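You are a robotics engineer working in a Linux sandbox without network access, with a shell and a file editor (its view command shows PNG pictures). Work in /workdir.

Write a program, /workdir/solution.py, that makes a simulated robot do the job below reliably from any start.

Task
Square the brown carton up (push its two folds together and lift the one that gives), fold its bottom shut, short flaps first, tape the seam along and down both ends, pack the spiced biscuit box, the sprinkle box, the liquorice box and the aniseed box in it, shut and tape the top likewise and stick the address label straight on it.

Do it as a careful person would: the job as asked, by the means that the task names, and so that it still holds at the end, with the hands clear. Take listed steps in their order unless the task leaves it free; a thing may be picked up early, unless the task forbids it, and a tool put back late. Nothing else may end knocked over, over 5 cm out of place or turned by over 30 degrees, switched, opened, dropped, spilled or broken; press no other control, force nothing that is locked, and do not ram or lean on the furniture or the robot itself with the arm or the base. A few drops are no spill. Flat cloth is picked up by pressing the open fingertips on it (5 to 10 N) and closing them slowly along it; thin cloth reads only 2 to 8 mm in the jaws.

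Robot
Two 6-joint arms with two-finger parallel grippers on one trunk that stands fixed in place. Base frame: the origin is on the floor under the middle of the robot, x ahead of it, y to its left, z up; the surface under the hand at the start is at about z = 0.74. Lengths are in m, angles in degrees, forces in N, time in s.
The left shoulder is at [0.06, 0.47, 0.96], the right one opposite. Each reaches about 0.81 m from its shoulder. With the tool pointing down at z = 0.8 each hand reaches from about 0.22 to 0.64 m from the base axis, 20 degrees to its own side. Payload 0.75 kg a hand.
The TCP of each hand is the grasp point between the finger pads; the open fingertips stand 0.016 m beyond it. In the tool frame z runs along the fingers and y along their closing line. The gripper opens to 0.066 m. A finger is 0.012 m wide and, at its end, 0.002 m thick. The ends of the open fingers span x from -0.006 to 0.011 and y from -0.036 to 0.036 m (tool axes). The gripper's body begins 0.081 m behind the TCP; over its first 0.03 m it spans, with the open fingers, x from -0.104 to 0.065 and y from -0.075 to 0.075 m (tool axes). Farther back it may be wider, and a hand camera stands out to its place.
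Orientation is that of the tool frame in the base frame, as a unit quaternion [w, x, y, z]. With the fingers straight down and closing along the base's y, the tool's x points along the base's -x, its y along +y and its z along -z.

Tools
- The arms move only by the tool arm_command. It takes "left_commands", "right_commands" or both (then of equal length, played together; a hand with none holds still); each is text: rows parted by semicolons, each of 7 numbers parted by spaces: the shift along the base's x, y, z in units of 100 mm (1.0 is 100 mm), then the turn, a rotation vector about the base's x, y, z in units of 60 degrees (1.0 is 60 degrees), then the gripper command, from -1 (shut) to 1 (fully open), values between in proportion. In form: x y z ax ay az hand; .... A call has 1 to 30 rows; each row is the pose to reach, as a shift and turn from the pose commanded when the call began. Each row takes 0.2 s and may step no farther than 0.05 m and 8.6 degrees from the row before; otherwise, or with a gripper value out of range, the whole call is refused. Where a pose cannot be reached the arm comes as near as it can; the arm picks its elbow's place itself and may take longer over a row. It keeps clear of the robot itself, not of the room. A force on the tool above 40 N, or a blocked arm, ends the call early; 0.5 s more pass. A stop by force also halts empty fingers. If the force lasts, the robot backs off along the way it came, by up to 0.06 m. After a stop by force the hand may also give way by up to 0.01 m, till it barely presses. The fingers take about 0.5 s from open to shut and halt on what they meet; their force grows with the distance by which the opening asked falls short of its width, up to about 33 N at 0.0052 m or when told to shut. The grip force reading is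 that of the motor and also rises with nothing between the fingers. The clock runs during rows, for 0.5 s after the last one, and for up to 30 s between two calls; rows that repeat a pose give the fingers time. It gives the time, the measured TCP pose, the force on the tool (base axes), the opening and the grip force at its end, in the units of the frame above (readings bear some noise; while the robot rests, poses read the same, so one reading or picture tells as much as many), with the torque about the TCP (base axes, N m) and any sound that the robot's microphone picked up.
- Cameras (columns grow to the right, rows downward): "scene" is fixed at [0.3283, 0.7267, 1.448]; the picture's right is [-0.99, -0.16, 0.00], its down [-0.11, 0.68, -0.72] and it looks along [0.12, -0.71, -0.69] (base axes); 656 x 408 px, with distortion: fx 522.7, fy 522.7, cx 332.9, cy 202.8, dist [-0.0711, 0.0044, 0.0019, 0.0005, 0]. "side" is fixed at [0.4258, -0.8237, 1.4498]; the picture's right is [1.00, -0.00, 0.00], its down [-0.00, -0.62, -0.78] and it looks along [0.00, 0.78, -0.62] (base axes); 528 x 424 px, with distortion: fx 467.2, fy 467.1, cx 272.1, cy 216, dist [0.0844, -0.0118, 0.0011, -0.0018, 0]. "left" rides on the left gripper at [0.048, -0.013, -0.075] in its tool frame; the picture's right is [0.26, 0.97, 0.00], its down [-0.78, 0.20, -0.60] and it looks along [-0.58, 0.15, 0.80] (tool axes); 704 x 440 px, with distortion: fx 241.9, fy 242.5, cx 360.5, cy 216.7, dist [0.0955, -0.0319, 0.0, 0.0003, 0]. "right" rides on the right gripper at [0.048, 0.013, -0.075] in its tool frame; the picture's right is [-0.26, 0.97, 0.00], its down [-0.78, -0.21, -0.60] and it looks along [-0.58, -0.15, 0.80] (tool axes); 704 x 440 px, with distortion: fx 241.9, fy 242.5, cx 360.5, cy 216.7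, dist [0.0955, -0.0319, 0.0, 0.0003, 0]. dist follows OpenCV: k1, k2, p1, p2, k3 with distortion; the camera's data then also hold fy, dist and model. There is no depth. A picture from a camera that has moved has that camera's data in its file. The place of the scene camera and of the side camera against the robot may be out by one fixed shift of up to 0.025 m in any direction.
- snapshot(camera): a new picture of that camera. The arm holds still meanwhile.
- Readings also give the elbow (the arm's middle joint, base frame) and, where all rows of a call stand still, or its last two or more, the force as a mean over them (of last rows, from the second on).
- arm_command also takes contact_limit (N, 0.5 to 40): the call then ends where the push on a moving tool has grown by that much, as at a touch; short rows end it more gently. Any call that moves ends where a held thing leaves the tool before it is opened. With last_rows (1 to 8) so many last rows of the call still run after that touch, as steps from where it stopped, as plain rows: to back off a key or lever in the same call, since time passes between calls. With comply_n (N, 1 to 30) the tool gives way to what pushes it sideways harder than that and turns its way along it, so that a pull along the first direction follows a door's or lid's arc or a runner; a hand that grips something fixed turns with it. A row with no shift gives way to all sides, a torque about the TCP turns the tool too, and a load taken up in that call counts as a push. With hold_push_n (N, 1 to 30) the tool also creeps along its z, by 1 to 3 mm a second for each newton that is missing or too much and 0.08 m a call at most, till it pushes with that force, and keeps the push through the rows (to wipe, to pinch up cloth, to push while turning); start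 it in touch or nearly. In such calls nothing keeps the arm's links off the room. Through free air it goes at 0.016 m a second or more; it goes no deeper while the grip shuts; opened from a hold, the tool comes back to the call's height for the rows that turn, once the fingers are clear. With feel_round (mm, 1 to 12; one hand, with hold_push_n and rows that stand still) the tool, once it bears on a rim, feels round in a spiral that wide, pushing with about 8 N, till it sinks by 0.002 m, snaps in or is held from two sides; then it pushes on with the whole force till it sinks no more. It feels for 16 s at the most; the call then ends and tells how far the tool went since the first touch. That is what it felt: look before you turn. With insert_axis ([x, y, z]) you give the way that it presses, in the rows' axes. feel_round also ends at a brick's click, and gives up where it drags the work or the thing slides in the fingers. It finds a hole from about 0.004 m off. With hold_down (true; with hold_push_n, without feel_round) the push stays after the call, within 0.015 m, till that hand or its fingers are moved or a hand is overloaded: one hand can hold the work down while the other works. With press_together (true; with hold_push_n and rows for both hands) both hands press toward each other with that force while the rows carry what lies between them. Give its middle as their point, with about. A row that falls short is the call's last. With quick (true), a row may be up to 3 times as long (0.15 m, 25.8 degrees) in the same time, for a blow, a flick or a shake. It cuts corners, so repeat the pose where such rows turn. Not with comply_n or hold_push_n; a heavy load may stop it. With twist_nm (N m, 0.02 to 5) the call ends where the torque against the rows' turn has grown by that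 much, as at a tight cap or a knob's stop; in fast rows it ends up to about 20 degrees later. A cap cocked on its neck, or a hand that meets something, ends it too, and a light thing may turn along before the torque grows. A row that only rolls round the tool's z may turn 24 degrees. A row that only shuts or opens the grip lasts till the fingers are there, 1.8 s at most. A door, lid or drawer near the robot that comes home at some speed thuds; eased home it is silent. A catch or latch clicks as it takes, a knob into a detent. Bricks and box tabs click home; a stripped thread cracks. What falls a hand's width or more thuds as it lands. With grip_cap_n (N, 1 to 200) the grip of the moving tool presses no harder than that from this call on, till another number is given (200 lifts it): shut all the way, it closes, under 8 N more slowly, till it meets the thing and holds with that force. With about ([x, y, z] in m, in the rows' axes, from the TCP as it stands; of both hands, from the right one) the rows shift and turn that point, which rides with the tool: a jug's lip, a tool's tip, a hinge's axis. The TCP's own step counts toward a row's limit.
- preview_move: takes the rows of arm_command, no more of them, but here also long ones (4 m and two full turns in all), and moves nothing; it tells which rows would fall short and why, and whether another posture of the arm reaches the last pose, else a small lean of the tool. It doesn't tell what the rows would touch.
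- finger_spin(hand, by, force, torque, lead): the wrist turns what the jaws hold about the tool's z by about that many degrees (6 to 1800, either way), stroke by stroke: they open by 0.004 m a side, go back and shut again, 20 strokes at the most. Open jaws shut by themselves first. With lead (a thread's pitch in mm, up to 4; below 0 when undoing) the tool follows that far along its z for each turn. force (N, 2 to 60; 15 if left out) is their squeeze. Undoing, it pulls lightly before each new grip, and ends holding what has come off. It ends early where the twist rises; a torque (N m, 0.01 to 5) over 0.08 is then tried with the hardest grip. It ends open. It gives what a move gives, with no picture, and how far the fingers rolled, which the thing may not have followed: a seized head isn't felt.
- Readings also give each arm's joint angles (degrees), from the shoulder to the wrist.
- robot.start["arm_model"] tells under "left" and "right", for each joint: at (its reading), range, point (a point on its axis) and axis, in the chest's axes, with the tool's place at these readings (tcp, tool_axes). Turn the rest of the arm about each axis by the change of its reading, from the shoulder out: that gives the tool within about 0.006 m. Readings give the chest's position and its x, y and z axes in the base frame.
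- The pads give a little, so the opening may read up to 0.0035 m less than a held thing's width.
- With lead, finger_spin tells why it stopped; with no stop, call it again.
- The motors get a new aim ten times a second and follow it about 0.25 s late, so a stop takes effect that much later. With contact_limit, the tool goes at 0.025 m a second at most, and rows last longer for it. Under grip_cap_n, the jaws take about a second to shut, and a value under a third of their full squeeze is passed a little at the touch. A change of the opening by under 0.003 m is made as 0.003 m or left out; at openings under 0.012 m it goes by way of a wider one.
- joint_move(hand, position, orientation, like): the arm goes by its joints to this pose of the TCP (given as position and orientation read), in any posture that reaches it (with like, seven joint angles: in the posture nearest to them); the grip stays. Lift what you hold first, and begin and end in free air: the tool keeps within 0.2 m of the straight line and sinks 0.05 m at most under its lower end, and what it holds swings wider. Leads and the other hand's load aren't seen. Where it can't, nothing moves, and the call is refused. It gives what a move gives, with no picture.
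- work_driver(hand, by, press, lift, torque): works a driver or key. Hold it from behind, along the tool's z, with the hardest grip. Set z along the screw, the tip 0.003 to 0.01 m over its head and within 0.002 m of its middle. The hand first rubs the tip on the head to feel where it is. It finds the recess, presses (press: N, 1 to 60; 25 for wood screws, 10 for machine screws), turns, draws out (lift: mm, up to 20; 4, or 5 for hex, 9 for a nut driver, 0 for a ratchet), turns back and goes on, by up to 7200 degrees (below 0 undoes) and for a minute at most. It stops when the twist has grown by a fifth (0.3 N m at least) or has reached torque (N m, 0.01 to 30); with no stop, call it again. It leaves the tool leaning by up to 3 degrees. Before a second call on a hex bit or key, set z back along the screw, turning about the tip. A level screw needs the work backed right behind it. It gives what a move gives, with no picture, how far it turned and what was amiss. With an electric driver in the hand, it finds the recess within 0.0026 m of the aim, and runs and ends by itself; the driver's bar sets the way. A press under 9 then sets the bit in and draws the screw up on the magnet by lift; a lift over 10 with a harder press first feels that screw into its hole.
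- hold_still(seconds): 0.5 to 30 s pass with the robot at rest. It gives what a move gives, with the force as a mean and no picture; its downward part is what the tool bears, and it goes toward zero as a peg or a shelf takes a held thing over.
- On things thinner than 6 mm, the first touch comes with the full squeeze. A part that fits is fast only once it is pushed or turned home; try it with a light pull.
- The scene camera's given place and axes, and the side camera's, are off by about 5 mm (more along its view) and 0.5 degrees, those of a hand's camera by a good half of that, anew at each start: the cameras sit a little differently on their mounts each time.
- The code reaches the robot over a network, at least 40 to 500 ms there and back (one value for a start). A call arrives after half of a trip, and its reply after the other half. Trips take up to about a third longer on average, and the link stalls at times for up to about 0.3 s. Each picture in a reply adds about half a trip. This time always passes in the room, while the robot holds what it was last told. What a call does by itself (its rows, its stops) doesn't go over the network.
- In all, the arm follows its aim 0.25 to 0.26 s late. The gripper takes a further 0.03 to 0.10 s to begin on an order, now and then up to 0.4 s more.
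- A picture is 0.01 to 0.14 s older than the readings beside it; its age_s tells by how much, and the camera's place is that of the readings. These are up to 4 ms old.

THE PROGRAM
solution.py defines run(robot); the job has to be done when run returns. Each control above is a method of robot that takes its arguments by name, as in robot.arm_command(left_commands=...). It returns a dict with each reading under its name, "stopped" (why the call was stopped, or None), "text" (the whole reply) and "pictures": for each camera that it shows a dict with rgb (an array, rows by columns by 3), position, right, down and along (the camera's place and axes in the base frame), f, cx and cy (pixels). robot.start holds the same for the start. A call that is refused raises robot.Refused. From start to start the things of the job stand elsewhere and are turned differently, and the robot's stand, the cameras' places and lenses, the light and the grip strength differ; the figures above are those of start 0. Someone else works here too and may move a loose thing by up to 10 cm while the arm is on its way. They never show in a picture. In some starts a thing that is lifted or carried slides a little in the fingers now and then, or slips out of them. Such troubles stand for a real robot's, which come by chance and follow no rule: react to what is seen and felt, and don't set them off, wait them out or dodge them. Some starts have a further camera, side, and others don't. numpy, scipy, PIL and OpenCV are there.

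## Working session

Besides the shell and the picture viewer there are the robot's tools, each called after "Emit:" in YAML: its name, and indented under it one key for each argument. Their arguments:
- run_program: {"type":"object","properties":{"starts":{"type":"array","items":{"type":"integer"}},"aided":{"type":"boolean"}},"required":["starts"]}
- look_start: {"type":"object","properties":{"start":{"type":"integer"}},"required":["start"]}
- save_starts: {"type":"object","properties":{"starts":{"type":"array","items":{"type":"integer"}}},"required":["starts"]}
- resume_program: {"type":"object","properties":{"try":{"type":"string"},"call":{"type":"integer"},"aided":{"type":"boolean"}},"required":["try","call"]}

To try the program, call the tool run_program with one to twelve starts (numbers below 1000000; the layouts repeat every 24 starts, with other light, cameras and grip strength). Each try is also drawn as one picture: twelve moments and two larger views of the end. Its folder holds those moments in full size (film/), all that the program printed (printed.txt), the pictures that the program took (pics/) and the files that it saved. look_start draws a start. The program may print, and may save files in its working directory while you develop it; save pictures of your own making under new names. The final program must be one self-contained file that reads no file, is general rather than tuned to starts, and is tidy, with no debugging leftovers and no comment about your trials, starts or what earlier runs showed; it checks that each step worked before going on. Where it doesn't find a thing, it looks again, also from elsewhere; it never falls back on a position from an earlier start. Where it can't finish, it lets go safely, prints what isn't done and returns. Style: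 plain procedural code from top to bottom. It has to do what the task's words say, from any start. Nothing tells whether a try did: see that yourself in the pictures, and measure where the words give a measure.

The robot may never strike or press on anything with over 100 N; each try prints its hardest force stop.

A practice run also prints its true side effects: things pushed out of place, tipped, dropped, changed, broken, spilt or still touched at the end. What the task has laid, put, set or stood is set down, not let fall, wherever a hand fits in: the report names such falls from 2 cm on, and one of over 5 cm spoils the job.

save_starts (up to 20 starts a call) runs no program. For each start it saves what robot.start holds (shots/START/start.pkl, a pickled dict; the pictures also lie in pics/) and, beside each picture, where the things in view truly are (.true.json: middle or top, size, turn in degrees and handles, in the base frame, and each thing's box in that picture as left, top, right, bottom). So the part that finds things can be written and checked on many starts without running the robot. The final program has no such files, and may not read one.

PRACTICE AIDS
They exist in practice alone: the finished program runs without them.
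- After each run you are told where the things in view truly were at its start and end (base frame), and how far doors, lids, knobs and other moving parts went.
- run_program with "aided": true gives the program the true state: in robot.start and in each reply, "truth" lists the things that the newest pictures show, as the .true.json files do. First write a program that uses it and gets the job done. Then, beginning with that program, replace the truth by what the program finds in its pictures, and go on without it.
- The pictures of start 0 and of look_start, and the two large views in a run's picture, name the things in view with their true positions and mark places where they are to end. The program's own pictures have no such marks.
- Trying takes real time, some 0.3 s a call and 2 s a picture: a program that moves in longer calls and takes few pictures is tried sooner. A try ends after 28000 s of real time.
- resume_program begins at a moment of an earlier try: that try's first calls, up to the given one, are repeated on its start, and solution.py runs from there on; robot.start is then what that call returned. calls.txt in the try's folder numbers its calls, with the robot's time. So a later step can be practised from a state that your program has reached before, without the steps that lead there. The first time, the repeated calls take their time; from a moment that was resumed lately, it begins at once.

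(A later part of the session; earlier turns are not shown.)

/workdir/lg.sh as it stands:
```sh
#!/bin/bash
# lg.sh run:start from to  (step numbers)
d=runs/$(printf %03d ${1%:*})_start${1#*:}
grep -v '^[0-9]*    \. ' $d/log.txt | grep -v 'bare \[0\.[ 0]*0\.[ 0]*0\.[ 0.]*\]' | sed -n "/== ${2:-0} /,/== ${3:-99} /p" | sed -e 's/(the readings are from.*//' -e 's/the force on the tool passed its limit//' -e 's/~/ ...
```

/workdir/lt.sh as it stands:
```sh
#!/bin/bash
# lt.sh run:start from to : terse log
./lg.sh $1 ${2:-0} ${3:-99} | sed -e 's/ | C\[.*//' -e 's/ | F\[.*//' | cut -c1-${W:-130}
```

Emit:
run_program:
  starts: [25,27,39,36,37,38,40,43,45,46,47,31]
  aided: true

```text
start 25: the program ran to its end; ended at 1638 s after 867 calls; force stops 0; side effects: none; picture: runs/125_start25/film.png
truly, at the start (base frame, m): brown carton middle [0.443, -0.025, 0.742], turned -90.0 degrees; spiced biscuit box middle [0.308, 0.314, 0.76], turned -50.0 degrees; brown carton inside top [0.398, -0.026, 0.828], turned -90.0 degrees; sprinkle box middle [0.504, 0.273, 0.76], turned -170.0 degrees; liquorice box middle [0.554, 0.166, 0.755], turned -30.0 degrees; aniseed box middle [0.28, 0.123, 0.756], turned 32.0 degrees; address label middle [0.705, -0.366, 0.815], turned -78.0 degrees; brown carton back bottom flap middle [0.35, -0.196, 0.752], turned to 0.0 degrees (shut 90.0, open 0.0); brown carton back wall middle [0.444, -0.195, 0.752], turned to 178.0 degrees (shut 90.0, open 0.0); brown carton front bottom flap middle [0.349, -0.026, 0.742], turned to 0.0 degrees (shut 90.0, open 0.0); brown carton left bottom flap middle [0.353, 0.009, 0.749], turned to 0.0 degrees (shut 90.0, open 0.0); brown carton left wall middle [0.442, 0.01, 0.749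], turned to 2.0 degrees (shut 90.0, open 0.0); brown carton left top flap middle [0.532, 0.01, 0.749], turned to 0.0 degrees (shut 90.0, open 0.0); brown carton back top flap middle [0.538, -0.195, 0.752], turned to 0.0 degrees (shut 90.0, open 0.0); blue tape gun middle [0.412, -0.384, 0.769], turned 1.0 degrees; brown carton front top flap middle [0.537, -0.025, 0.742], turned to 0.0 degrees (shut 90.0, open 0.0)
truly, at the end (base frame, m): brown carton middle [0.471, -0.018, 0.792], turned -66.0 degrees; address label middle [0.352, -0.071, 0.845], turned 25.0 degrees; brown carton right top flap middle [0.425, -0.127, 0.833], turned to 98.8 degrees (shut 90.0, open 0.0); blue tape gun middle [0.412, -0.384, 0.769], turned 1.0 degrees; brown carton right wall middle [0.443, -0.166, 0.792], turned to 89.0 degrees (shut 90.0, open 0.0); brown carton back top flap middle [0.354, -0.074, 0.843], turned to 90.2 degrees (shut 90.0, open 0.0); brown carton back wall middle [0.314, -0.091, 0.792], turned to 91.0 degrees (shut 90.0, open 0.0); brown carton front top flap middle [0.432, -0.035, 0.843], turned to 90.2 degrees (shut 90.0, open 0.0); brown carton left wall middle [0.343, 0.057, 0.792], turned to 89.0 degrees (shut 90.0, open 0.0); brown carton left top flap middle [0.361, 0.017, 0.839], turned to 89.9 degrees (shut 90.0, open 0.0)
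truly, parts that move: brown carton back bottom flap turns from 90 (shut) to 0 (open) degrees: 0 at the start, -13 to 90.3 on the way, 90 at the end; brown carton back wall turns from 90 (shut) to 0 (open) degrees: 178 at the start, 45 to 178 on the way, 91 at the end; brown carton front bottom flap turns from 90 (shut) to 0 (open) degrees: 0 at the start, -2.9 to 90.2 on the way, 90 at the end; brown carton left bottom flap turns from 90 (shut) to 0 (open) degrees: 0 at the start, 0 to 96.9 on the way, 89.7 at the end; brown carton left wall turns from 90 (shut) to 0 (open) degrees: 2 at the start, 2 to 135 on the way, 89 at the end; brown carton left top flap turns from 90 (shut) to 0 (open) degrees: 0 at the start, 0 to 102.5 on the way, 89.9 at the end; brown carton back top flap turns from 90 (shut) to 0 (open) degrees: 0 at the start, -9 to 90.3 on the way, 90.2 at the end; brown carton front top flap turns from 90 (shut) to 0 (open) degrees: 0 at the start, -4.6 to 90.3 on the way, 90.2 at the end
all done

start 27: the program ran to its end; ended at 1237 s after 712 calls; force stops 0; side effects: none; picture: runs/125_start27/film.png
truly, at the start (base frame, m): brown carton middle [0.4, -0.06, 0.742], turned -88.0 degrees; spiced biscuit box middle [0.321, 0.332, 0.76], turned 136.0 degrees; brown carton inside top [0.355, -0.062, 0.828], turned -88.0 degrees; sprinkle box middle [0.588, 0.234, 0.76], turned -176.0 degrees; liquorice box middle [0.504, 0.333, 0.755], turned 80.0 degrees; aniseed box middle [0.418, 0.187, 0.756], turned 37.0 degrees; address label middle [0.663, -0.327, 0.815], turned -79.0 degrees; brown carton front bottom flap middle [0.306, -0.064, 0.742], turned to 0.0 degrees (shut 90.0, open 0.0); brown carton left bottom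 flap middle [0.308, -0.029, 0.749], turned to 0.0 degrees (shut 90.0, open 0.0); brown carton left wall middle [0.398, -0.025, 0.749], turned to 2.0 degrees (shut 90.0, open 0.0); brown carton back bottom flap middle [0.312, -0.234, 0.752], turned to 0.0 degrees (shut 90.0, open 0.0); brown carton back wall middle [0.406, -0.23, 0.752], turned to 178.0 degrees (shut 90.0, open 0.0); brown carton left top flap middle [0.488, -0.022, 0.749], turned to 0.0 degrees (shut 90.0, open 0.0); brown carton front top flap middle [0.493, -0.057, 0.742], turned to 0.0 degrees (shut 90.0, open 0.0); brown carton back top flap middle [0.5, -0.226, 0.752], turned to 0.0 degrees (shut 90.0, open 0.0); blue tape gun middle [0.414, -0.456, 0.769], turned 4.0 degrees
truly, at the end (base frame, m): brown carton middle [0.461, -0.026, 0.792], turned -67.0 degrees; address label middle [0.337, -0.078, 0.845], turned 23.0 degrees; brown carton right top flap middle [0.411, -0.133, 0.837], turned to 92.3 degrees (shut 90.0, open 0.0); brown carton right wall middle [0.428, -0.173, 0.792], turned to 89.0 degrees (shut 90.0, open 0.0); brown carton back top flap middle [0.341, -0.078, 0.843], turned to 90.2 degrees (shut 90.0, open 0.0); brown carton back wall middle [0.301, -0.095, 0.792], turned to 91.0 degrees (shut 90.0, open 0.0); blue tape gun middle [0.412, -0.456, 0.769], turned 4.0 degrees; brown carton front top flap middle [0.421, -0.042, 0.843], turned to 90.2 degrees (shut 90.0, open 0.0); brown carton left wall middle [0.334, 0.052, 0.792], turned to 89.0 degrees (shut 90.0, open 0.0); brown carton left top flap middle [0.351, 0.013, 0.839], turned to 89.9 degrees (shut 90.0, open 0.0); label feeder middle [0.689, -0.322, 0.777], turned -79.0 degrees
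truly, parts that move: brown carton front bottom flap turns from 90 (shut) to 0 (open) degrees: 0 at the start, -3.3 to 90.3 on the way, 90.1 at the end; brown carton left bottom flap turns from 90 (shut) to 0 (open) degrees: 0 at the start, 0 to 100.9 on the way, 89.8 at the end; brown carton left wall turns from 90 (shut) to 0 (open) degrees: 2 at the start, 2 to 135 on the way, 89 at the end; brown carton back bottom flap turns from 90 (shut) to 0 (open) degrees: 0 at the start, -14.9 to 90.3 on the way, 90 at the end; brown carton back wall turns from 90 (shut) to 0 (open) degrees: 178 at the start, 45 to 178 on the way, 91 at the end; brown carton left top flap turns from 90 (shut) to 0 (open) degrees: 0 at the start, 0 to 98.9 on the way, 89.9 at the end; brown carton front top flap turns from 90 (shut) to 0 (open) degrees: 0 at the start, -3.9 to 90.3 on the way, 90.2 at the end; brown carton back top flap turns from 90 (shut) to 0 (open) degrees: 0 at the start, -8.9 to 90.3 on the way, 90.2 at the end
all done

start 39: the program ran to its end; ended at 1217 s after 763 calls; force stops 0; side effects: none; picture: runs/125_start39/film.png
truly, at the start (base frame, m): brown carton middle [0.405, 0.013, 0.742], turned -77.0 degrees; spiced biscuit box middle [0.343, 0.317, 0.76], turned 86.0 degrees; brown carton inside top [0.362, 0.002, 0.828], turned -77.0 degrees; sprinkle box middle [0.541, 0.359, 0.76], turned -97.0 degrees; liquorice box middle [0.639, -0.077, 0.755], turned 131.0 degrees; aniseed box middle [0.596, 0.095, 0.756], turned -77.0 degrees; address label middle [0.713, -0.361, 0.815], turned -97.0 degrees; brown carton back bottom flap middle [0.352, -0.174, 0.752], turned to 0.0 degrees (shut 90.0, open 0.0); brown carton back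 wall middle [0.444, -0.153, 0.752], turned to 178.0 degrees (shut 90.0, open 0.0); brown carton front bottom flap middle [0.314, -0.009, 0.742], turned to 0.0 degrees (shut 90.0, open 0.0); brown carton left bottom flap middle [0.309, 0.026, 0.749], turned to 0.0 degrees (shut 90.0, open 0.0); brown carton left wall middle [0.397, 0.047, 0.749], turned to 2.0 degrees (shut 90.0, open 0.0); brown carton left top flap middle [0.485, 0.067, 0.749], turned to 0.0 degrees (shut 90.0, open 0.0); brown carton back top flap middle [0.535, -0.132, 0.752], turned to 0.0 degrees (shut 90.0, open 0.0); brown carton front top flap middle [0.496, 0.034, 0.742], turned to 0.0 degrees (shut 90.0, open 0.0); blue tape gun middle [0.396, -0.373, 0.769], turned -10.0 degrees
truly, at the end (base frame, m): brown carton middle [0.457, -0.032, 0.792], turned -68.0 degrees; address label middle [0.336, -0.082, 0.845], turned 22.0 degrees; brown carton right top flap middle [0.406, -0.139, 0.837], turned to 92.4 degrees (shut 90.0, open 0.0); brown carton right wall middle [0.423, -0.179, 0.792], turned to 88.9 degrees (shut 90.0, open 0.0); blue tape gun middle [0.398, -0.371, 0.769], turned -14.0 degrees; brown carton back top flap middle [0.337, -0.084, 0.843], turned to 90.2 degrees (shut 90.0, open 0.0); brown carton back wall middle [0.297, -0.101, 0.792], turned to 91.1 degrees (shut 90.0, open 0.0); brown carton front top flap middle [0.417, -0.048, 0.843], turned to 90.2 degrees (shut 90.0, open 0.0); brown carton left wall middle [0.331, 0.046, 0.792], turned to 88.9 degrees (shut 90.0, open 0.0); brown carton left top flap middle [0.348, 0.007, 0.839], turned to 89.9 degrees (shut 90.0, open 0.0)
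truly, parts that move: brown carton back bottom flap turns from 90 (shut) to 0 (open) degrees: 0 at the start, -13.9 to 90.3 on the way, 90 at the end; brown carton back wall turns from 90 (shut) to 0 (open) degrees: 178 at the start, 45 to 178 on the way, 91.1 at the end; brown carton front bottom flap turns from 90 (shut) to 0 (open) degrees: 0 at the start, -3 to 90.3 on the way, 90 at the end; brown carton left bottom flap turns from 90 (shut) to 0 (open) degrees: 0 at the start, -0.1 to 96.7 on the way, 89.7 at the end; brown carton left wall turns from 90 (shut) to 0 (open) degrees: 2 at the start, 2 to 135 on the way, 88.9 at the end; brown carton left top flap turns from 90 (shut) to 0 (open) degrees: 0 at the start, 0 to 95.3 on the way, 89.9 at the end; brown carton back top flap turns from 90 (shut) to 0 (open) degrees: 0 at the start, -9.5 to 90.3 on the way, 90.2 at the end; brown carton front top flap turns from 90 (shut) to 0 (open) degrees: 0 at the start, -3.3 to 90.3 on the way, 90.2 at the end
all done

start 36: the program ran to its end; ended at 635 s after 429 calls; force stops 1, the hardest at 49 N; side effects: none; picture: runs/125_start36/film.png
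truly, at the start (base frame, m): brown carton middle [0.286, -0.036, 0.742], turned -90.0 degrees; spiced biscuit box middle [0.284, 0.355, 0.76], turned -101.0 degrees; brown carton inside top [0.241, -0.036, 0.828], turned -90.0 degrees; sprinkle box middle [0.309, 0.18, 0.76], turned 111.0 degrees; liquorice box middle [0.524, 0.142, 0.755], turned -66.0 degrees; aniseed box middle [0.502, 0.004, 0.756], turned -58.0 degrees; address label middle [0.641, -0.363, 0.815], turned -111.0 degrees; brown carton back top flap middle [0.379, -0.206, 0.752], turned to 0.0 degrees (shut 90.0, open 0.0); brown carton back wall middle [0.285, -0.206, 0.752], turned to 178.0 degrees (shut 90.0, open 0.0); brown carton front top flap middle [0.38, -0.037, 0.742], turned to 0.0 degrees (shut 90.0, open 0.0); brown carton back bottom flap middle [0.192, -0.206, 0.752], turned to 0.0 degrees (shut 90.0, open 0.0); brown carton left top flap middle [0.376, -0.001, 0.749], turned to 0.0 degrees (shut 90.0, open 0.0); blue tape gun middle [0.35, -0.4, 0.769], turned -14.0 degrees; brown carton left wall middle [0.286, -0.001, 0.749], turned to 2.0 degrees (shut 90.0, open 0.0); brown carton front bottom flap middle [0.192, -0.036, 0.742], turned to 0.0 degrees (shut 90.0, open 0.0); brown carton left bottom flap middle [0.196, -0.001, 0.749], turned to 0.0 degrees (shut 90.0, open 0.0)
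truly, at the end (base frame, m): brown carton middle [0.274, -0.121, 0.876], turned -73.0 degrees; spiced biscuit box middle [0.284, 0.355, 0.76], turned -101.0 degrees; brown carton inside top [0.357, -0.097, 0.921], turned -73.0 degrees; sprinkle box middle [0.428, 0.325, 0.76], turned 158.0 degrees; liquorice box middle [0.467, 0.425, 0.755], turned -7.0 degrees; aniseed box middle [0.546, 0.284, 0.756], turned 68.0 degrees; address label middle [0.641, -0.363, 0.815], turned -111.0 degrees; brown carton right bottom flap middle [0.382, -0.175, 0.93], turned to 80.7 degrees (shut 90.0, open 0.0); brown carton right wall middle [0.393, -0.217, 0.876], turned to 87.6 degrees (shut 90.0, open 0.0); brown carton front bottom flap middle [0.275, -0.121, 0.97], turned to 1.2 degrees (shut 90.0, open 0.0); brown carton back bottom flap middle [0.443, -0.078, 0.97], turned to -1.2 degrees (shut 90.0, open 0.0); brown carton right top flap middle [0.393, -0.217, 0.787], turned to 0.0 degrees (shut 90.0, open 0.0); blue tape gun middle [0.35, -0.4, 0.769], turned -14.0 degrees; brown carton back wall middle [0.442, -0.078, 0.876], turned to 92.4 degrees (shut 90.0, open 0.0); brown carton left bottom flap middle [0.323, 0.017, 0.966], turned to -0.6 degrees (shut 90.0, open 0.0); brown carton front top flap middle [0.274, -0.121, 0.783], turned to 0.5 degrees (shut 90.0, open 0.0)
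truly, parts that move: brown carton back top flap turns from 90 (shut) to 0 (open) degrees: 0 at the start, 0 to 0.9 on the way, 0.8 at the end; brown carton back wall turns from 90 (shut) to 0 (open) degrees: 178 at the start, 45 to 178 on the way, 92.4 at the end; brown carton front top flap turns from 90 (shut) to 0 (open) degrees: 0 at the start, 0 to 1.2 on the way, 0.5 at the end; brown carton back bottom flap turns from 90 (shut) to 0 (open) degrees: 0 at the start, -11.8 to 1.3 on the way, -1.2 at the end; brown carton left top flap turns from 90 (shut) to 0 (open) degrees: 0 at the start, 0 to 0 on the way, 0 at the end; brown carton left wall turns from 90 (shut) to 0 (open) degrees: 2 at the start, 2 to 135 on the way, 87.6 at the end; brown carton front bottom flap turns from 90 (shut) to 0 (open) degrees: 0 at the start, -0.6 to 2.8 on the way, 1.2 at the end; brown carton left bottom flap turns from 90 (shut) to 0 (open) degrees: 0 at the start, -0.8 to 0.1 on the way, -0.6 at the end
NOT DONE fold the bottom shut

start 37: the program ran to its end; ended at 1590 s after 927 calls; force stops 0; side effects: none; picture: runs/125_start37/film.png
truly, at the start (base frame, m): brown carton middle [0.38, -0.07, 0.742], turned -80.0 degrees; spiced biscuit box middle [0.239, 0.242, 0.76], turned -103.0 degrees; brown carton inside top [0.336, -0.078, 0.828], turned -80.0 degrees; sprinkle box middle [0.375, 0.14, 0.76], turned -68.0 degrees; liquorice box middle [0.385, 0.295, 0.755], turned 22.0 degrees; aniseed box middle [0.539, 0.221, 0.756], turned 34.0 degrees; address label middle [0.627, -0.367, 0.815], turned -111.0 degrees; brown carton front bottom flap middle [0.288, -0.087, 0.742], turned to 0.0 degrees (shut 90.0, open 0.0); brown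 carton left bottom flap middle [0.285, -0.052, 0.749], turned to 0.0 degrees (shut 90.0, open 0.0); brown carton back bottom flap middle [0.318, -0.254, 0.752], turned to 0.0 degrees (shut 90.0, open 0.0); brown carton left wall middle [0.374, -0.036, 0.749], turned to 2.0 degrees (shut 90.0, open 0.0); brown carton back wall middle [0.411, -0.238, 0.752], turned to 178.0 degrees (shut 90.0, open 0.0); brown carton front top flap middle [0.472, -0.054, 0.742], turned to 0.0 degrees (shut 90.0, open 0.0); brown carton left top flap middle [0.462, -0.02, 0.749], turned to 0.0 degrees (shut 90.0, open 0.0); brown carton back top flap middle [0.503, -0.221, 0.752], turned to 0.0 degrees (shut 90.0, open 0.0); blue tape gun middle [0.378, -0.461, 0.769], turned -27.0 degrees
truly, at the end (base frame, m): brown carton middle [0.462, -0.024, 0.792], turned -66.0 degrees; address label middle [0.344, -0.079, 0.845], turned 24.0 degrees; brown carton right top flap middle [0.416, -0.133, 0.837], turned to 92.8 degrees (shut 90.0, open 0.0); brown carton right wall middle [0.434, -0.172, 0.792], turned to 88.9 degrees (shut 90.0, open 0.0); brown carton back top flap middle [0.345, -0.081, 0.843], turned to 90.2 degrees (shut 90.0, open 0.0); brown carton back wall middle [0.306, -0.099, 0.792], turned to 91.1 degrees (shut 90.0, open 0.0); blue tape gun middle [0.374, -0.459, 0.769], turned -28.0 degrees; brown carton front top flap middle [0.423, -0.042, 0.843], turned to 90.2 degrees (shut 90.0, open 0.0); brown carton left wall middle [0.333, 0.049, 0.792], turned to 88.9 degrees (shut 90.0, open 0.0); brown carton left top flap middle [0.352, 0.01, 0.839], turned to 89.9 degrees (shut 90.0, open 0.0); label feeder middle [0.651, -0.377, 0.777], turned -111.0 degrees
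truly, parts that move: brown carton front bottom flap turns from 90 (shut) to 0 (open) degrees: 0 at the start, -2.8 to 90.3 on the way, 90 at the end; brown carton left bottom flap turns from 90 (shut) to 0 (open) degrees: 0 at the start, 0 to 98.5 on the way, 89.7 at the end; brown carton back bottom flap turns from 90 (shut) to 0 (open) degrees: 0 at the start, -13.8 to 90.3 on the way, 90 at the end; brown carton left wall turns from 90 (shut) to 0 (open) degrees: 2 at the start, 2 to 135 on the way, 88.9 at the end; brown carton back wall turns from 90 (shut) to 0 (open) degrees: 178 at the start, 45 to 178 on the way, 91.1 at the end; brown carton front top flap turns from 90 (shut) to 0 (open) degrees: 0 at the start, -5.3 to 90.3 on the way, 90.2 at the end; brown carton left top flap turns from 90 (shut) to 0 (open) degrees: 0 at the start, 0 to 97.2 on the way, 89.9 at the end; brown carton back top flap turns from 90 (shut) to 0 (open) degrees: 0 at the start, -9.2 to 90.3 on the way, 90.2 at the end
all done

start 38: the program ran to its end; ended at 1250 s after 684 calls; force stops 0; side effects: none; picture: runs/125_start38/film.png
truly, at the start (base frame, m): brown carton middle [0.371, 0.051, 0.742], turned -94.0 degrees; spiced biscuit box middle [0.307, 0.262, 0.76], turned -134.0 degrees; brown carton inside top [0.327, 0.054, 0.828], turned -94.0 degrees; sprinkle box middle [0.384, 0.405, 0.76], turned 147.0 degrees; liquorice box middle [0.488, 0.27, 0.755], turned -97.0 degrees; aniseed box middle [0.583, 0.103, 0.756], turned -134.0 degrees; address label middle [0.629, -0.337, 0.815], turned -78.0 degrees; brown carton back bottom flap middle [0.264, -0.111, 0.752], turned to 0.0 degrees (shut 90.0, open 0.0); brown carton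 back wall middle [0.358, -0.119, 0.752], turned to 178.0 degrees (shut 90.0, open 0.0); brown carton front bottom flap middle [0.278, 0.058, 0.742], turned to 0.0 degrees (shut 90.0, open 0.0); brown carton left bottom flap middle [0.284, 0.093, 0.749], turned to 0.0 degrees (shut 90.0, open 0.0); brown carton left wall middle [0.374, 0.086, 0.749], turned to 2.0 degrees (shut 90.0, open 0.0); brown carton back top flap middle [0.451, -0.126, 0.752], turned to 0.0 degrees (shut 90.0, open 0.0); brown carton front top flap middle [0.465, 0.044, 0.742], turned to 0.0 degrees (shut 90.0, open 0.0); brown carton left top flap middle [0.464, 0.079, 0.749], turned to 0.0 degrees (shut 90.0, open 0.0)
truly, at the end (base frame, m): brown carton middle [0.463, -0.024, 0.792], turned -67.0 degrees; address label middle [0.343, -0.075, 0.845], turned 23.0 degrees; brown carton right top flap middle [0.413, -0.132, 0.839], turned to 90.4 degrees (shut 90.0, open 0.0); blue tape gun middle [0.41, -0.349, 0.769], turned -11.0 degrees; brown carton right wall middle [0.43, -0.172, 0.792], turned to 89.0 degrees (shut 90.0, open 0.0); brown carton back top flap middle [0.344, -0.077, 0.843], turned to 90.2 degrees (shut 90.0, open 0.0); brown carton back wall middle [0.304, -0.094, 0.792], turned to 91.0 degrees (shut 90.0, open 0.0); brown carton front top flap middle [0.423, -0.041, 0.843], turned to 90.2 degrees (shut 90.0, open 0.0); brown carton left wall middle [0.337, 0.053, 0.792], turned to 89.0 degrees (shut 90.0, open 0.0); brown carton left top flap middle [0.354, 0.014, 0.839], turned to 89.9 degrees (shut 90.0, open 0.0); label feeder middle [0.654, -0.331, 0.777], turned -78.0 degrees
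truly, parts that move: brown carton back bottom flap turns from 90 (shut) to 0 (open) degrees: 0 at the start, -14.8 to 90.3 on the way, 90 at the end; brown carton back wall turns from 90 (shut) to 0 (open) degrees: 178 at the start, 45 to 178 on the way, 91 at the end; brown carton front bottom flap turns from 90 (shut) to 0 (open) degrees: 0 at the start, -3.2 to 90.3 on the way, 90 at the end; brown carton left bottom flap turns from 90 (shut) to 0 (open) degrees: 0 at the start, -0.3 to 98.2 on the way, 89.8 at the end; brown carton left wall turns from 90 (shut) to 0 (open) degrees: 2 at the start, 2 to 135 on the way, 89 at the end; brown carton back top flap turns from 90 (shut) to 0 (open) degrees: 0 at the start, -9.2 to 90.3 on the way, 90.2 at the end; brown carton front top flap turns from 90 (shut) to 0 (open) degrees: 0 at the start, -3.6 to 90.3 on the way, 90.2 at the end; brown carton left top flap turns from 90 (shut) to 0 (open) degrees: 0 at the start, 0 to 97.9 on the way, 89.9 at the end
all done

start 40: the program ran to its end; ended at 1438 s after 805 calls; force stops 0; side effects: none; picture: runs/125_start40/film.png
truly, at the start (base frame, m): brown carton middle [0.353, 0.138, 0.742], turned -87.0 degrees; spiced biscuit box middle [0.319, 0.356, 0.76], turned 107.0 degrees; brown carton inside top [0.309, 0.136, 0.828], turned -87.0 degrees; sprinkle box middle [0.485, 0.371, 0.76], turned 137.0 degrees; liquorice box middle [0.636, 0.464, 0.755], turned 47.0 degrees; aniseed box middle [0.625, 0.261, 0.756], turned -112.0 degrees; address label middle [0.683, -0.199, 0.815], turned -123.0 degrees; brown carton back bottom flap middle [0.269, -0.037, 0.752], turned to 0.0 degrees (shut 90.0, open 0.0); brown carton back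 wall middle [0.363, -0.032, 0.752], turned to 178.0 degrees (shut 90.0, open 0.0); brown carton right bottom flap middle [0.275, -0.072, 0.745], turned to -0.0 degrees (shut 90.0, open 0.0); brown carton front bottom flap middle [0.26, 0.133, 0.742], turned to 0.0 degrees (shut 90.0, open 0.0); brown carton right wall middle [0.365, -0.067, 0.745], turned to 2.0 degrees (shut 90.0, open 0.0); brown carton left bottom flap middle [0.262, 0.168, 0.749], turned to 0.0 degrees (shut 90.0, open 0.0); brown carton left wall middle [0.351, 0.173, 0.749], turned to 2.0 degrees (shut 90.0, open 0.0); brown carton back top flap middle [0.456, -0.026, 0.752], turned to 0.0 degrees (shut 90.0, open 0.0); brown carton right top flap middle [0.455, -0.062, 0.745], turned to -0.0 degrees (shut 90.0, open 0.0)
truly, at the end (base frame, m): brown carton middle [0.462, 0.047, 0.792], turned -66.0 degrees; address label middle [0.339, -0.005, 0.845], turned 24.0 degrees; blue tape gun middle [0.415, -0.303, 0.769], turned 12.0 degrees; brown carton left top flap middle [0.351, 0.082, 0.839], turned to 89.9 degrees (shut 90.0, open 0.0); brown carton left wall middle [0.333, 0.121, 0.792], turned to 89.0 degrees (shut 90.0, open 0.0); brown carton right top flap middle [0.414, -0.062, 0.837], turned to 92.5 degrees (shut 90.0, open 0.0); brown carton right wall middle [0.432, -0.101, 0.792], turned to 89.0 degrees (shut 90.0, open 0.0); brown carton front top flap middle [0.422, 0.029, 0.843], turned to 90.2 degrees (shut 90.0, open 0.0); brown carton back top flap middle [0.344, -0.009, 0.843], turned to 90.2 degrees (shut 90.0, open 0.0); brown carton back wall middle [0.304, -0.027, 0.792], turned to 91.0 degrees (shut 90.0, open 0.0)
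truly, parts that move: brown carton back bottom flap turns from 90 (shut) to 0 (open) degrees: 0 at the start, -14.5 to 90.3 on the way, 90 at the end; brown carton back wall turns from 90 (shut) to 0 (open) degrees: 178 at the start, 45 to 178 on the way, 91 at the end; brown carton right bottom flap turns from 90 (shut) to 0 (open) degrees: -0 at the start, -0 to 142.7 on the way, 89.7 at the end; brown carton front bottom flap turns from 90 (shut) to 0 (open) degrees: 0 at the start, -2.9 to 90.3 on the way, 90 at the end; brown carton right wall turns from 90 (shut) to 0 (open) degrees: 2 at the start, 2 to 135 on the way, 89 at the end; brown carton left bottom flap turns from 90 (shut) to 0 (open) degrees: 0 at the start, -0.7 to 101.7 on the way, 89.7 at the end; brown carton left wall turns from 90 (shut) to 0 (open) degrees: 2 at the start, 2 to 135 on the way, 89 at the end; brown carton back top flap turns from 90 (shut) to 0 (open) degrees: 0 at the start, -8.9 to 90.3 on the way, 90.2 at the end
all done

start 43: the program ran to its end; ended at 1071 s after 672 calls; force stops 0; side effects: none; picture: runs/125_start43/film.png
truly, at the start (base frame, m): brown carton middle [0.413, -0.062, 0.742], turned -75.0 degrees; spiced biscuit box middle [0.373, 0.236, 0.76], turned 71.0 degrees; brown carton inside top [0.369, -0.073, 0.828], turned -75.0 degrees; sprinkle box middle [0.585, 0.264, 0.76], turned -99.0 degrees; liquorice box middle [0.498, 0.144, 0.755], turned -94.0 degrees; aniseed box middle [0.606, 0.133, 0.756], turned -164.0 degrees; address label middle [0.725, -0.326, 0.815], turned -117.0 degrees; brown carton left wall middle [0.404, -0.028, 0.749], turned to 2.0 degrees (shut 90.0, open 0.0); brown carton left top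 flap middle [0.491, -0.005, 0.749], turned to 0.0 degrees (shut 90.0, open 0.0); brown carton left bottom flap middle [0.317, -0.05, 0.749], turned to 0.0 degrees (shut 90.0, open 0.0); brown carton front bottom flap middle [0.322, -0.085, 0.742], turned to 0.0 degrees (shut 90.0, open 0.0); brown carton front top flap middle [0.503, -0.038, 0.742], turned to 0.0 degrees (shut 90.0, open 0.0); brown carton back bottom flap middle [0.364, -0.25, 0.752], turned to 0.0 degrees (shut 90.0, open 0.0); brown carton back wall middle [0.455, -0.226, 0.752], turned to 178.0 degrees (shut 90.0, open 0.0); brown carton right bottom flap middle [0.377, -0.283, 0.745], turned to -0.0 degrees (shut 90.0, open 0.0); brown carton right wall middle [0.464, -0.261, 0.745], turned to 2.0 degrees (shut 90.0, open 0.0)
truly, at the end (base frame, m): brown carton middle [0.434, 0.133, 0.792], turned -77.0 degrees; spiced biscuit box middle [0.379, 0.163, 0.767], turned 103.0 degrees; sprinkle box middle [0.292, 0.141, 0.767], turned -76.0 degrees; liquorice box middle [0.382, 0.162, 0.802], turned -77.0 degrees; aniseed box middle [0.618, 0.04, 0.756], turned -172.0 degrees; address label middle [0.725, -0.326, 0.815], turned -117.0 degrees; brown carton left top flap middle [0.322, 0.231, 0.882], turned to 1.5 degrees (shut 90.0, open 0.0); brown carton left wall middle [0.321, 0.232, 0.792], turned to 89.7 degrees (shut 90.0, open 0.0); brown carton front top flap middle [0.433, 0.133, 0.886], turned to 1.3 degrees (shut 90.0, open 0.0); brown carton back top flap middle [0.266, 0.093, 0.886], turned to 1.5 degrees (shut 90.0, open 0.0); blue tape gun middle [0.399, -0.433, 0.769], turned -19.0 degrees; brown carton back wall middle [0.265, 0.093, 0.792], turned to 90.3 degrees (shut 90.0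, open 0.0); brown carton right top flap middle [0.377, -0.004, 0.882], turned to 1.5 degrees (shut 90.0, open 0.0); brown carton front bottom flap middle [0.392, 0.123, 0.742], turned to 90.0 degrees (shut 90.0, open 0.0); brown carton right wall middle [0.377, -0.006, 0.792], turned to 89.7 degrees (shut 90.0, open 0.0); brown carton right bottom flap middle [0.367, 0.036, 0.745], turned to 89.7 degrees (shut 90.0, open 0.0)
truly, parts that move: brown carton left wall turns from 90 (shut) to 0 (open) degrees: 2 at the start, 2 to 135 on the way, 89.7 at the end; brown carton left top flap turns from 90 (shut) to 0 (open) degrees: 0 at the start, 0 to 2.1 on the way, 1.5 at the end; brown carton left bottom flap turns from 90 (shut) to 0 (open) degrees: 0 at the start, 0 to 99.7 on the way, 89.7 at the end; brown carton front bottom flap turns from 90 (shut) to 0 (open) degrees: 0 at the start, -2.6 to 90.3 on the way, 90 at the end; brown carton front top flap turns from 90 (shut) to 0 (open) degrees: 0 at the start, -2.2 to 2.2 on the way, 1.3 at the end; brown carton back bottom flap turns from 90 (shut) to 0 (open) degrees: 0 at the start, -15 to 90.3 on the way, 90 at the end; brown carton back wall turns from 90 (shut) to 0 (open) degrees: 178 at the start, 45 to 178 on the way, 90.3 at the end; brown carton right bottom flap turns from 90 (shut) to 0 (open) degrees: -0 at the start, -0.1 to 143.6 on the way, 89.7 at the end
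NOT DONE pack the aniseed box

start 45: the program ran to its end; ended at 1242 s after 871 calls; force stops 1, the hardest at 54 N; side effects: none; picture: runs/125_start45/film.png
truly, at the start (base frame, m): brown carton middle [0.315, 0.009, 0.742], turned -99.0 degrees; spiced biscuit box middle [0.248, 0.309, 0.76], turned 88.0 degrees; brown carton inside top [0.271, 0.016, 0.828], turned -99.0 degrees; sprinkle box middle [0.342, 0.218, 0.76], turned 107.0 degrees; liquorice box middle [0.471, 0.274, 0.755], turned 111.0 degrees; aniseed box middle [0.523, 0.135, 0.756], turned 73.0 degrees; address label middle [0.673, -0.387, 0.815], turned -75.0 degrees; brown carton back wall middle [0.29, -0.159, 0.752], turned to 178.0 degrees (shut 90.0, open 0.0); brown carton back top flap middle [0.382, -0.173, 0.752], turned to 0.0 degrees (shut 90.0, open 0.0); brown carton front top flap middle [0.408, -0.005, 0.742], turned to 0.0 degrees (shut 90.0, open 0.0); brown carton left wall middle [0.32, 0.044, 0.749], turned to 2.0 degrees (shut 90.0, open 0.0); brown carton left top flap middle [0.409, 0.03, 0.749], turned to 0.0 degrees (shut 90.0, open 0.0); brown carton back bottom flap middle [0.197, -0.145, 0.752], turned to 0.0 degrees (shut 90.0, open 0.0); brown carton front bottom flap middle [0.222, 0.023, 0.742], turned to 0.0 degrees (shut 90.0, open 0.0); brown carton left bottom flap middle [0.232, 0.057, 0.749], turned to 0.0 degrees (shut 90.0, open 0.0); blue tape gun middle [0.415, -0.436, 0.769], turned -12.0 degrees
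truly, at the end (base frame, m): brown carton middle [0.294, -0.136, 0.876], turned -42.0 degrees; spiced biscuit box middle [0.248, 0.309, 0.76], turned 88.0 degrees; brown carton inside top [0.351, -0.071, 0.921], turned -42.0 degrees; sprinkle box middle [0.381, 0.364, 0.76], turned -139.0 degrees; liquorice box middle [0.471, 0.274, 0.755], turned 111.0 degrees; aniseed box middle [0.497, 0.42, 0.756], turned 144.0 degrees; address label middle [0.673, -0.387, 0.815], turned -75.0 degrees; brown carton front bottom flap middle [0.304, -0.124, 0.967], turned to 21.4 degrees (shut 90.0, open 0.0); brown carton right bottom flap middle [0.411, -0.123, 0.928], turned to 83.2 degrees (shut 90.0, open 0.0); brown carton right wall middle [0.443, -0.152, 0.876], turned to 89.9 degrees (shut 90.0, open 0.0); brown carton front top flap middle [0.294, -0.135, 0.783], turned to 1.0 degrees (shut 90.0, open 0.0); brown carton back bottom flap middle [0.399, -0.018, 0.967], turned to 21.2 degrees (shut 90.0, open 0.0); brown carton left bottom flap middle [0.293, -0.018, 0.928], turned to 83.2 degrees (shut 90.0, open 0.0); brown carton right top flap middle [0.443, -0.152, 0.787], turned to 0.0 degrees (shut 90.0, open 0.0); blue tape gun middle [0.422, -0.462, 0.769], turned -28.0 degrees; brown carton left wall middle [0.261, 0.01, 0.876], turned to 89.9 degrees (shut 90.0, open 0.0)
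truly, parts that move: brown carton back wall turns from 90 (shut) to 0 (open) degrees: 178 at the start, 45 to 178 on the way, 90.1 at the end; brown carton back top flap turns from 90 (shut) to 0 (open) degrees: 0 at the start, -4.3 to 2.8 on the way, 1 at the end; brown carton front top flap turns from 90 (shut) to 0 (open) degrees: 0 at the start, -0.4 to 2 on the way, 1 at the end; brown carton left wall turns from 90 (shut) to 0 (open) degrees: 2 at the start, 2 to 135 on the way, 89.9 at the end; brown carton left top flap turns from 90 (shut) to 0 (open) degrees: 0 at the start, 0 to 0 on the way, 0 at the end; brown carton back bottom flap turns from 90 (shut) to 0 (open) degrees: 0 at the start, -15.6 to 64.8 on the way, 21.2 at the end; brown carton front bottom flap turns from 90 (shut) to 0 (open) degrees: 0 at the start, -3.2 to 67.8 on the way, 21.4 at the end; brown carton left bottom flap turns from 90 (shut) to 0 (open) degrees: 0 at the start, 0 to 96.5 on the way, 83.2 at the end
NOT DONE tape the bottom

start 46: the program ran to its end; ended at 1421 s after 831 calls; force stops 0; side effects: none; picture: runs/125_start46/film.png
truly, at the start (base frame, m): brown carton middle [0.4, 0.085, 0.742], turned -90.0 degrees; spiced biscuit box middle [0.254, 0.381, 0.76], turned 89.0 degrees; brown carton inside top [0.355, 0.085, 0.828], turned -90.0 degrees; sprinkle box middle [0.44, 0.242, 0.76], turned -178.0 degrees; liquorice box middle [0.594, 0.269, 0.755], turned -152.0 degrees; aniseed box middle [0.532, 0.417, 0.756], turned -171.0 degrees; address label middle [0.615, -0.27, 0.815], turned -90.0 degrees; brown carton back bottom flap middle [0.306, -0.085, 0.752], turned to 0.0 degrees (shut 90.0, open 0.0); brown carton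 front bottom flap middle [0.306, 0.085, 0.742], turned to 0.0 degrees (shut 90.0, open 0.0); brown carton left bottom flap middle [0.31, 0.12, 0.749], turned to 0.0 degrees (shut 90.0, open 0.0); brown carton right bottom flap middle [0.31, -0.12, 0.745], turned to -0.0 degrees (shut 90.0, open 0.0); brown carton back wall middle [0.4, -0.085, 0.752], turned to 178.0 degrees (shut 90.0, open 0.0); brown carton left wall middle [0.4, 0.12, 0.749], turned to 2.0 degrees (shut 90.0, open 0.0); brown carton right wall middle [0.4, -0.12, 0.745], turned to 2.0 degrees (shut 90.0, open 0.0); brown carton left top flap middle [0.49, 0.12, 0.749], turned to 0.0 degrees (shut 90.0, open 0.0); brown carton back top flap middle [0.494, -0.085, 0.752], turned to 0.0 degrees (shut 90.0, open 0.0)
truly, at the end (base frame, m): brown carton middle [0.473, -0.012, 0.792], turned -66.0 degrees; address label middle [0.353, -0.068, 0.845], turned 24.0 degrees; brown carton right top flap middle [0.426, -0.121, 0.837], turned to 93.0 degrees (shut 90.0, open 0.0); blue tape gun middle [0.405, -0.345, 0.769], turned -10.0 degrees; brown carton right wall middle [0.445, -0.16, 0.792], turned to 88.9 degrees (shut 90.0, open 0.0); brown carton back top flap middle [0.355, -0.068, 0.843], turned to 90.2 degrees (shut 90.0, open 0.0); brown carton back wall middle [0.316, -0.086, 0.792], turned to 91.1 degrees (shut 90.0, open 0.0); brown carton left wall middle [0.344, 0.062, 0.792], turned to 88.9 degrees (shut 90.0, open 0.0); brown carton left top flap middle [0.362, 0.023, 0.839], turned to 89.9 degrees (shut 90.0, open 0.0); brown carton front top flap middle [0.434, -0.03, 0.843], turned to 90.2 degrees (shut 90.0, open 0.0); label feeder middle [0.641, -0.27, 0.777], turned -90.0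 degrees
truly, parts that move: brown carton back bottom flap turns from 90 (shut) to 0 (open) degrees: 0 at the start, -17.3 to 90.3 on the way, 90.1 at the end; brown carton front bottom flap turns from 90 (shut) to 0 (open) degrees: 0 at the start, -2.9 to 90.3 on the way, 90 at the end; brown carton left bottom flap turns from 90 (shut) to 0 (open) degrees: 0 at the start, -0.1 to 115.5 on the way, 89.7 at the end; brown carton right bottom flap turns from 90 (shut) to 0 (open) degrees: -0 at the start, -0 to 145.8 on the way, 89.7 at the end; brown carton back wall turns from 90 (shut) to 0 (open) degrees: 178 at the start, 45 to 178 on the way, 91.1 at the end; brown carton left wall turns from 90 (shut) to 0 (open) degrees: 2 at the start, 2 to 135 on the way, 88.9 at the end; brown carton right wall turns from 90 (shut) to 0 (open) degrees: 2 at the start, 2 to 135 on the way, 88.9 at the end; brown carton left top flap turns from 90 (shut) to 0 (open) degrees: 0 at the start, 0 to 97.4 on the way, 89.9 at the end
all done

start 47: the program ran to its end; ended at 1330 s after 821 calls; force stops 1, the hardest at 40 N; side effects: none; picture: runs/125_start47/film.png
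truly, at the start (base frame, m): brown carton middle [0.365, -0.104, 0.742], turned -101.0 degrees; spiced biscuit box middle [0.316, 0.098, 0.76], turned 169.0 degrees; brown carton inside top [0.321, -0.096, 0.828], turned -101.0 degrees; sprinkle box middle [0.349, 0.218, 0.76], turned 91.0 degrees; liquorice box middle [0.579, 0.062, 0.755], turned 67.0 degrees; aniseed box middle [0.458, 0.17, 0.756], turned 147.0 degrees; address label middle [0.565, -0.42, 0.815], turned -90.0 degrees; brown carton back wall middle [0.333, -0.271, 0.752], turned to 178.0 degrees (shut 90.0, open 0.0); brown carton back top flap middle [0.425, -0.289, 0.752], turned to 0.0 degrees (shut 90.0, open 0.0); brown carton right wall middle [0.326, -0.306, 0.745], turned to 2.0 degrees (shut 90.0, open 0.0); brown carton back bottom flap middle [0.241, -0.254, 0.752], turned to 0.0 degrees (shut 90.0, open 0.0); brown carton right top flap middle [0.415, -0.323, 0.745], turned to -0.0 degrees (shut 90.0, open 0.0); brown carton right bottom flap middle [0.238, -0.289, 0.745], turned to -0.0 degrees (shut 90.0, open 0.0); brown carton left bottom flap middle [0.283, -0.053, 0.749], turned to 0.0 degrees (shut 90.0, open 0.0); brown carton left wall middle [0.371, -0.07, 0.749], turned to 2.0 degrees (shut 90.0, open 0.0); brown carton front top flap middle [0.457, -0.122, 0.742], turned to 0.0 degrees (shut 90.0, open 0.0)
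truly, at the end (base frame, m): brown carton middle [0.459, -0.024, 0.792], turned -67.0 degrees; address label middle [0.341, -0.073, 0.845], turned 22.0 degrees; brown carton right top flap middle [0.409, -0.131, 0.837], turned to 92.4 degrees (shut 90.0, open 0.0); brown carton right wall middle [0.427, -0.171, 0.792], turned to 89.1 degrees (shut 90.0, open 0.0); brown carton back top flap middle [0.34, -0.077, 0.843], turned to 90.2 degrees (shut 90.0, open 0.0); brown carton back wall middle [0.3, -0.093, 0.792], turned to 90.9 degrees (shut 90.0, open 0.0); blue tape gun middle [0.358, -0.497, 0.769], turned -11.0 degrees; brown carton front top flap middle [0.419, -0.041, 0.843], turned to 90.2 degrees (shut 90.0, open 0.0); brown carton left wall middle [0.332, 0.054, 0.792], turned to 89.1 degrees (shut 90.0, open 0.0); brown carton left top flap middle [0.35, 0.014, 0.839], turned to 89.9 degrees (shut 90.0, open 0.0); label feeder middle [0.591, -0.42, 0.777], turned -90.0 degrees
truly, parts that move: brown carton back wall turns from 90 (shut) to 0 (open) degrees: 178 at the start, 45 to 178 on the way, 90.9 at the end; brown carton back top flap turns from 90 (shut) to 0 (open) degrees: 0 at the start, -9.8 to 90.3 on the way, 90.2 at the end; brown carton right wall turns from 90 (shut) to 0 (open) degrees: 2 at the start, 2 to 135 on the way, 89.1 at the end; brown carton back bottom flap turns from 90 (shut) to 0 (open) degrees: 0 at the start, -14.1 to 90.3 on the way, 90 at the end; brown carton right top flap turns from 90 (shut) to 0 (open) degrees: -0 at the start, -0 to 172 on the way, 92.4 at the end; brown carton right bottom flap turns from 90 (shut) to 0 (open) degrees: -0 at the start, -0.1 to 143 on the way, 89.7 at the end; brown carton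 left bottom flap turns from 90 (shut) to 0 (open) degrees: 0 at the start, 0 to 100.9 on the way, 89.7 at the end; brown carton left wall turns from 90 (shut) to 0 (open) degrees: 2 at the start, 2 to 135 on the way, 89.1 at the end
all done

start 31: the program ran to its end; ended at 1475 s after 861 calls; force stops 0; side effects: none; picture: runs/125_start31/film.png
truly, at the start (base frame, m): brown carton middle [0.496, -0.112, 0.742], turned -95.0 degrees; spiced biscuit box middle [0.43, 0.342, 0.76], turned -55.0 degrees; brown carton inside top [0.452, -0.108, 0.828], turned -95.0 degrees; sprinkle box middle [0.399, 0.182, 0.76], turned -74.0 degrees; liquorice box middle [0.64, 0.105, 0.755], turned -92.0 degrees; aniseed box middle [0.625, 0.239, 0.756], turned 71.0 degrees; address label middle [0.771, -0.378, 0.815], turned -94.0 degrees; brown carton back bottom flap middle [0.388, -0.273, 0.752], turned to 0.0 degrees (shut 90.0, open 0.0); brown carton front bottom flap middle [0.403, -0.104, 0.742], turned to 0.0 degrees (shut 90.0, open 0.0); brown carton left bottom flap middle [0.409, -0.069, 0.749], turned to 0.0 degrees (shut 90.0, open 0.0); brown carton back wall middle [0.481, -0.281, 0.752], turned to 178.0 degrees (shut 90.0, open 0.0); brown carton left wall middle [0.499, -0.077, 0.749], turned to 2.0 degrees (shut 90.0, open 0.0); brown carton back top flap middle [0.575, -0.289, 0.752], turned to 0.0 degrees (shut 90.0, open 0.0); brown carton front top flap middle [0.59, -0.12, 0.742], turned to 0.0 degrees (shut 90.0, open 0.0); brown carton left top flap middle [0.589, -0.085, 0.749], turned to 0.0 degrees (shut 90.0, open 0.0)
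truly, at the end (base frame, m): brown carton middle [0.523, -0.021, 0.792], turned -66.0 degrees; address label middle [0.404, -0.075, 0.845], turned 24.0 degrees; brown carton right top flap middle [0.475, -0.129, 0.838], turned to 91.2 degrees (shut 90.0, open 0.0); brown carton back top flap middle [0.404, -0.076, 0.843], turned to 90.2 degrees (shut 90.0, open 0.0); brown carton right wall middle [0.493, -0.169, 0.792], turned to 89.0 degrees (shut 90.0, open 0.0); brown carton back wall middle [0.365, -0.093, 0.792], turned to 91.0 degrees (shut 90.0, open 0.0); brown carton left wall middle [0.394, 0.054, 0.792], turned to 89.0 degrees (shut 90.0, open 0.0); brown carton left top flap middle [0.413, 0.015, 0.839], turned to 89.9 degrees (shut 90.0, open 0.0); brown carton front top flap middle [0.483, -0.038, 0.843], turned to 90.2 degrees (shut 90.0, open 0.0); blue tape gun middle [0.544, -0.52, 0.769], turned -13.0 degrees
truly, parts that move: brown carton back bottom flap turns from 90 (shut) to 0 (open) degrees: 0 at the start, -13.5 to 90.3 on the way, 90 at the end; brown carton front bottom flap turns from 90 (shut) to 0 (open) degrees: 0 at the start, -2.8 to 90.3 on the way, 90 at the end; brown carton left bottom flap turns from 90 (shut) to 0 (open) degrees: 0 at the start, -0.1 to 100.3 on the way, 89.7 at the end; brown carton back wall turns from 90 (shut) to 0 (open) degrees: 178 at the start, 45 to 178 on the way, 91 at the end; brown carton left wall turns from 90 (shut) to 0 (open) degrees: 2 at the start, 2 to 135 on the way, 89 at the end; brown carton back top flap turns from 90 (shut) to 0 (open) degrees: 0 at the start, -9.1 to 90.3 on the way, 90.2 at the end; brown carton front top flap turns from 90 (shut) to 0 (open) degrees: 0 at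 the start, -15.1 to 90.3 on the way, 90.2 at the end; brown carton left top flap turns from 90 (shut) to 0 (open) degrees: 0 at the start, 0 to 103.1 on the way, 89.9 at the end
all done
```

```bash
cd /workdir; W=150 ./lt.sh 125:36 6 | head -50; echo; for s in 25 27 39 37 38 40 46 47 31; do echo "-- $s"; grep "Trouble\|STOP" runs/125_start$s/log.txt | grep -v "Trouble: a move" | cut -c1-110; done
```

```text
167 == 6 stand the carton on end t=244
173 flap 3.3
180 watch q0.76 tall [336 -93] y22 a-15 [2 0 2 -5] ERR -14 -4 y6.7
180 == 7 fold the bottom shut t=267
185 bare [0. 0. 0.179 0. ]
185 Trouble: the carton is not where it was
196 watch q0.76 tall [336 -94] y23 a-15 [3 0 2 -4] ERR -14 -4 y6.8
201 bare [0. 0. 0.179 0. ]
205 grasp 2.6
206 first
207 R90
208 Rmax
210 Rrest
215 watch q0.82 tall [318 -81] y27 a-8 [3 -4 1 85] ERR -13 -4 y6.7
220 bare [0. 0. 0.107 0. ]
220 Trouble: the carton is not where it was
231 watch q0.80 tall [319 -80] y27 a-7 [6 -4 2 85] ERR -13 -3 y6.4
238 bare [0. 0. 0.112 0. ]
239 caged
240 shoved
246 watch q0.75 tall [343 -98] y22 a-6 [3 -18 3 85] ERR -11 -2 y6.1
251 watch q0.75 tall [354 -96] y16 a-2 [2 2 1 84] ERR -1 3 y0.4
256 bare [0. 0. 0.321 0. ]
256 Trouble: the carton is not where it was
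267 watch q0.75 tall [343 -99] y22 a-6 [3 -21 3 84] ERR -12 -2 y6.2
272 bare [0. 0. 0.168 0. ]
272 Trouble: the carton is not where it was
283 watch q0.79 tall [341 -100] y23 a-7 [3 -6 3 83] ERR -13 -4 y7.2
288 bare [0. 0. 0.153 0. ]
291 grasp 2.6
292 first
293 R90
294 Rmax
296 Rrest
301 watch q0.83 tall [324 -102] y29 a-9 [5 -4 2 83] ERR -15 -6 y7.4
306 bare [0. 0. 0.107 0. ]
306 Trouble: the carton is not where it was
317 watch q0.76 tall [329 -99] y27 a-7 [6 -4 2 83] ERR -11 -2 y5.0
322 bare [0. 0. 0.133 0. ]
322 Trouble: the carton is not where it was
333 watch q0.81 tall [326 -101] y28 a-8 [5 -4 2 83] ERR -14 -5 y6.7
339 bare [0. 0. 0.107 0. ]
340 caged
341 shoved
347 watch q0.76 tall [343 -101] y22 a-6 [2 -18 3 83] ERR -12 -3 y5.6
352 bare [0. 0. 0.179 0. ]
352 Trouble: the carton is not where it was
363 watch q0.79 tall [341 -102] y23 a-7 [2 -6 3 83] ERR -14 -5 y6.6
368 bare [0. 0. 0.158 0. ]
372 grasp 2.6

-- 25
229 Trouble: the carton is not where it was
543 Trouble: the carton is not where it was
609 Trouble: the carton is not where it was
657 Trouble: the carton is not where it was
-- 27
-- 39
-- 37
60   STOP stopped in row 5 (left hand): the force on the tool changed by as much as was asked; the commanded p
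76 Trouble: the sprinkle box is not where it was
159 Trouble: the carton did not open
501 Trouble: the liquorice box is not where it was
-- 38
-- 40
140 Trouble: the carton did not open
622   STOP stopped in row 4 (right hand): the held thing left the tool; the commanded pose is now the measured
-- 46
-- 47
147 Trouble: the carton did not open
432   STOP stopped in row 27 (right hand): the force on the tool passed its limit at 40 N (the readings are fr
-- 31
646 Trouble: the tape gun does not bear on the carton
```

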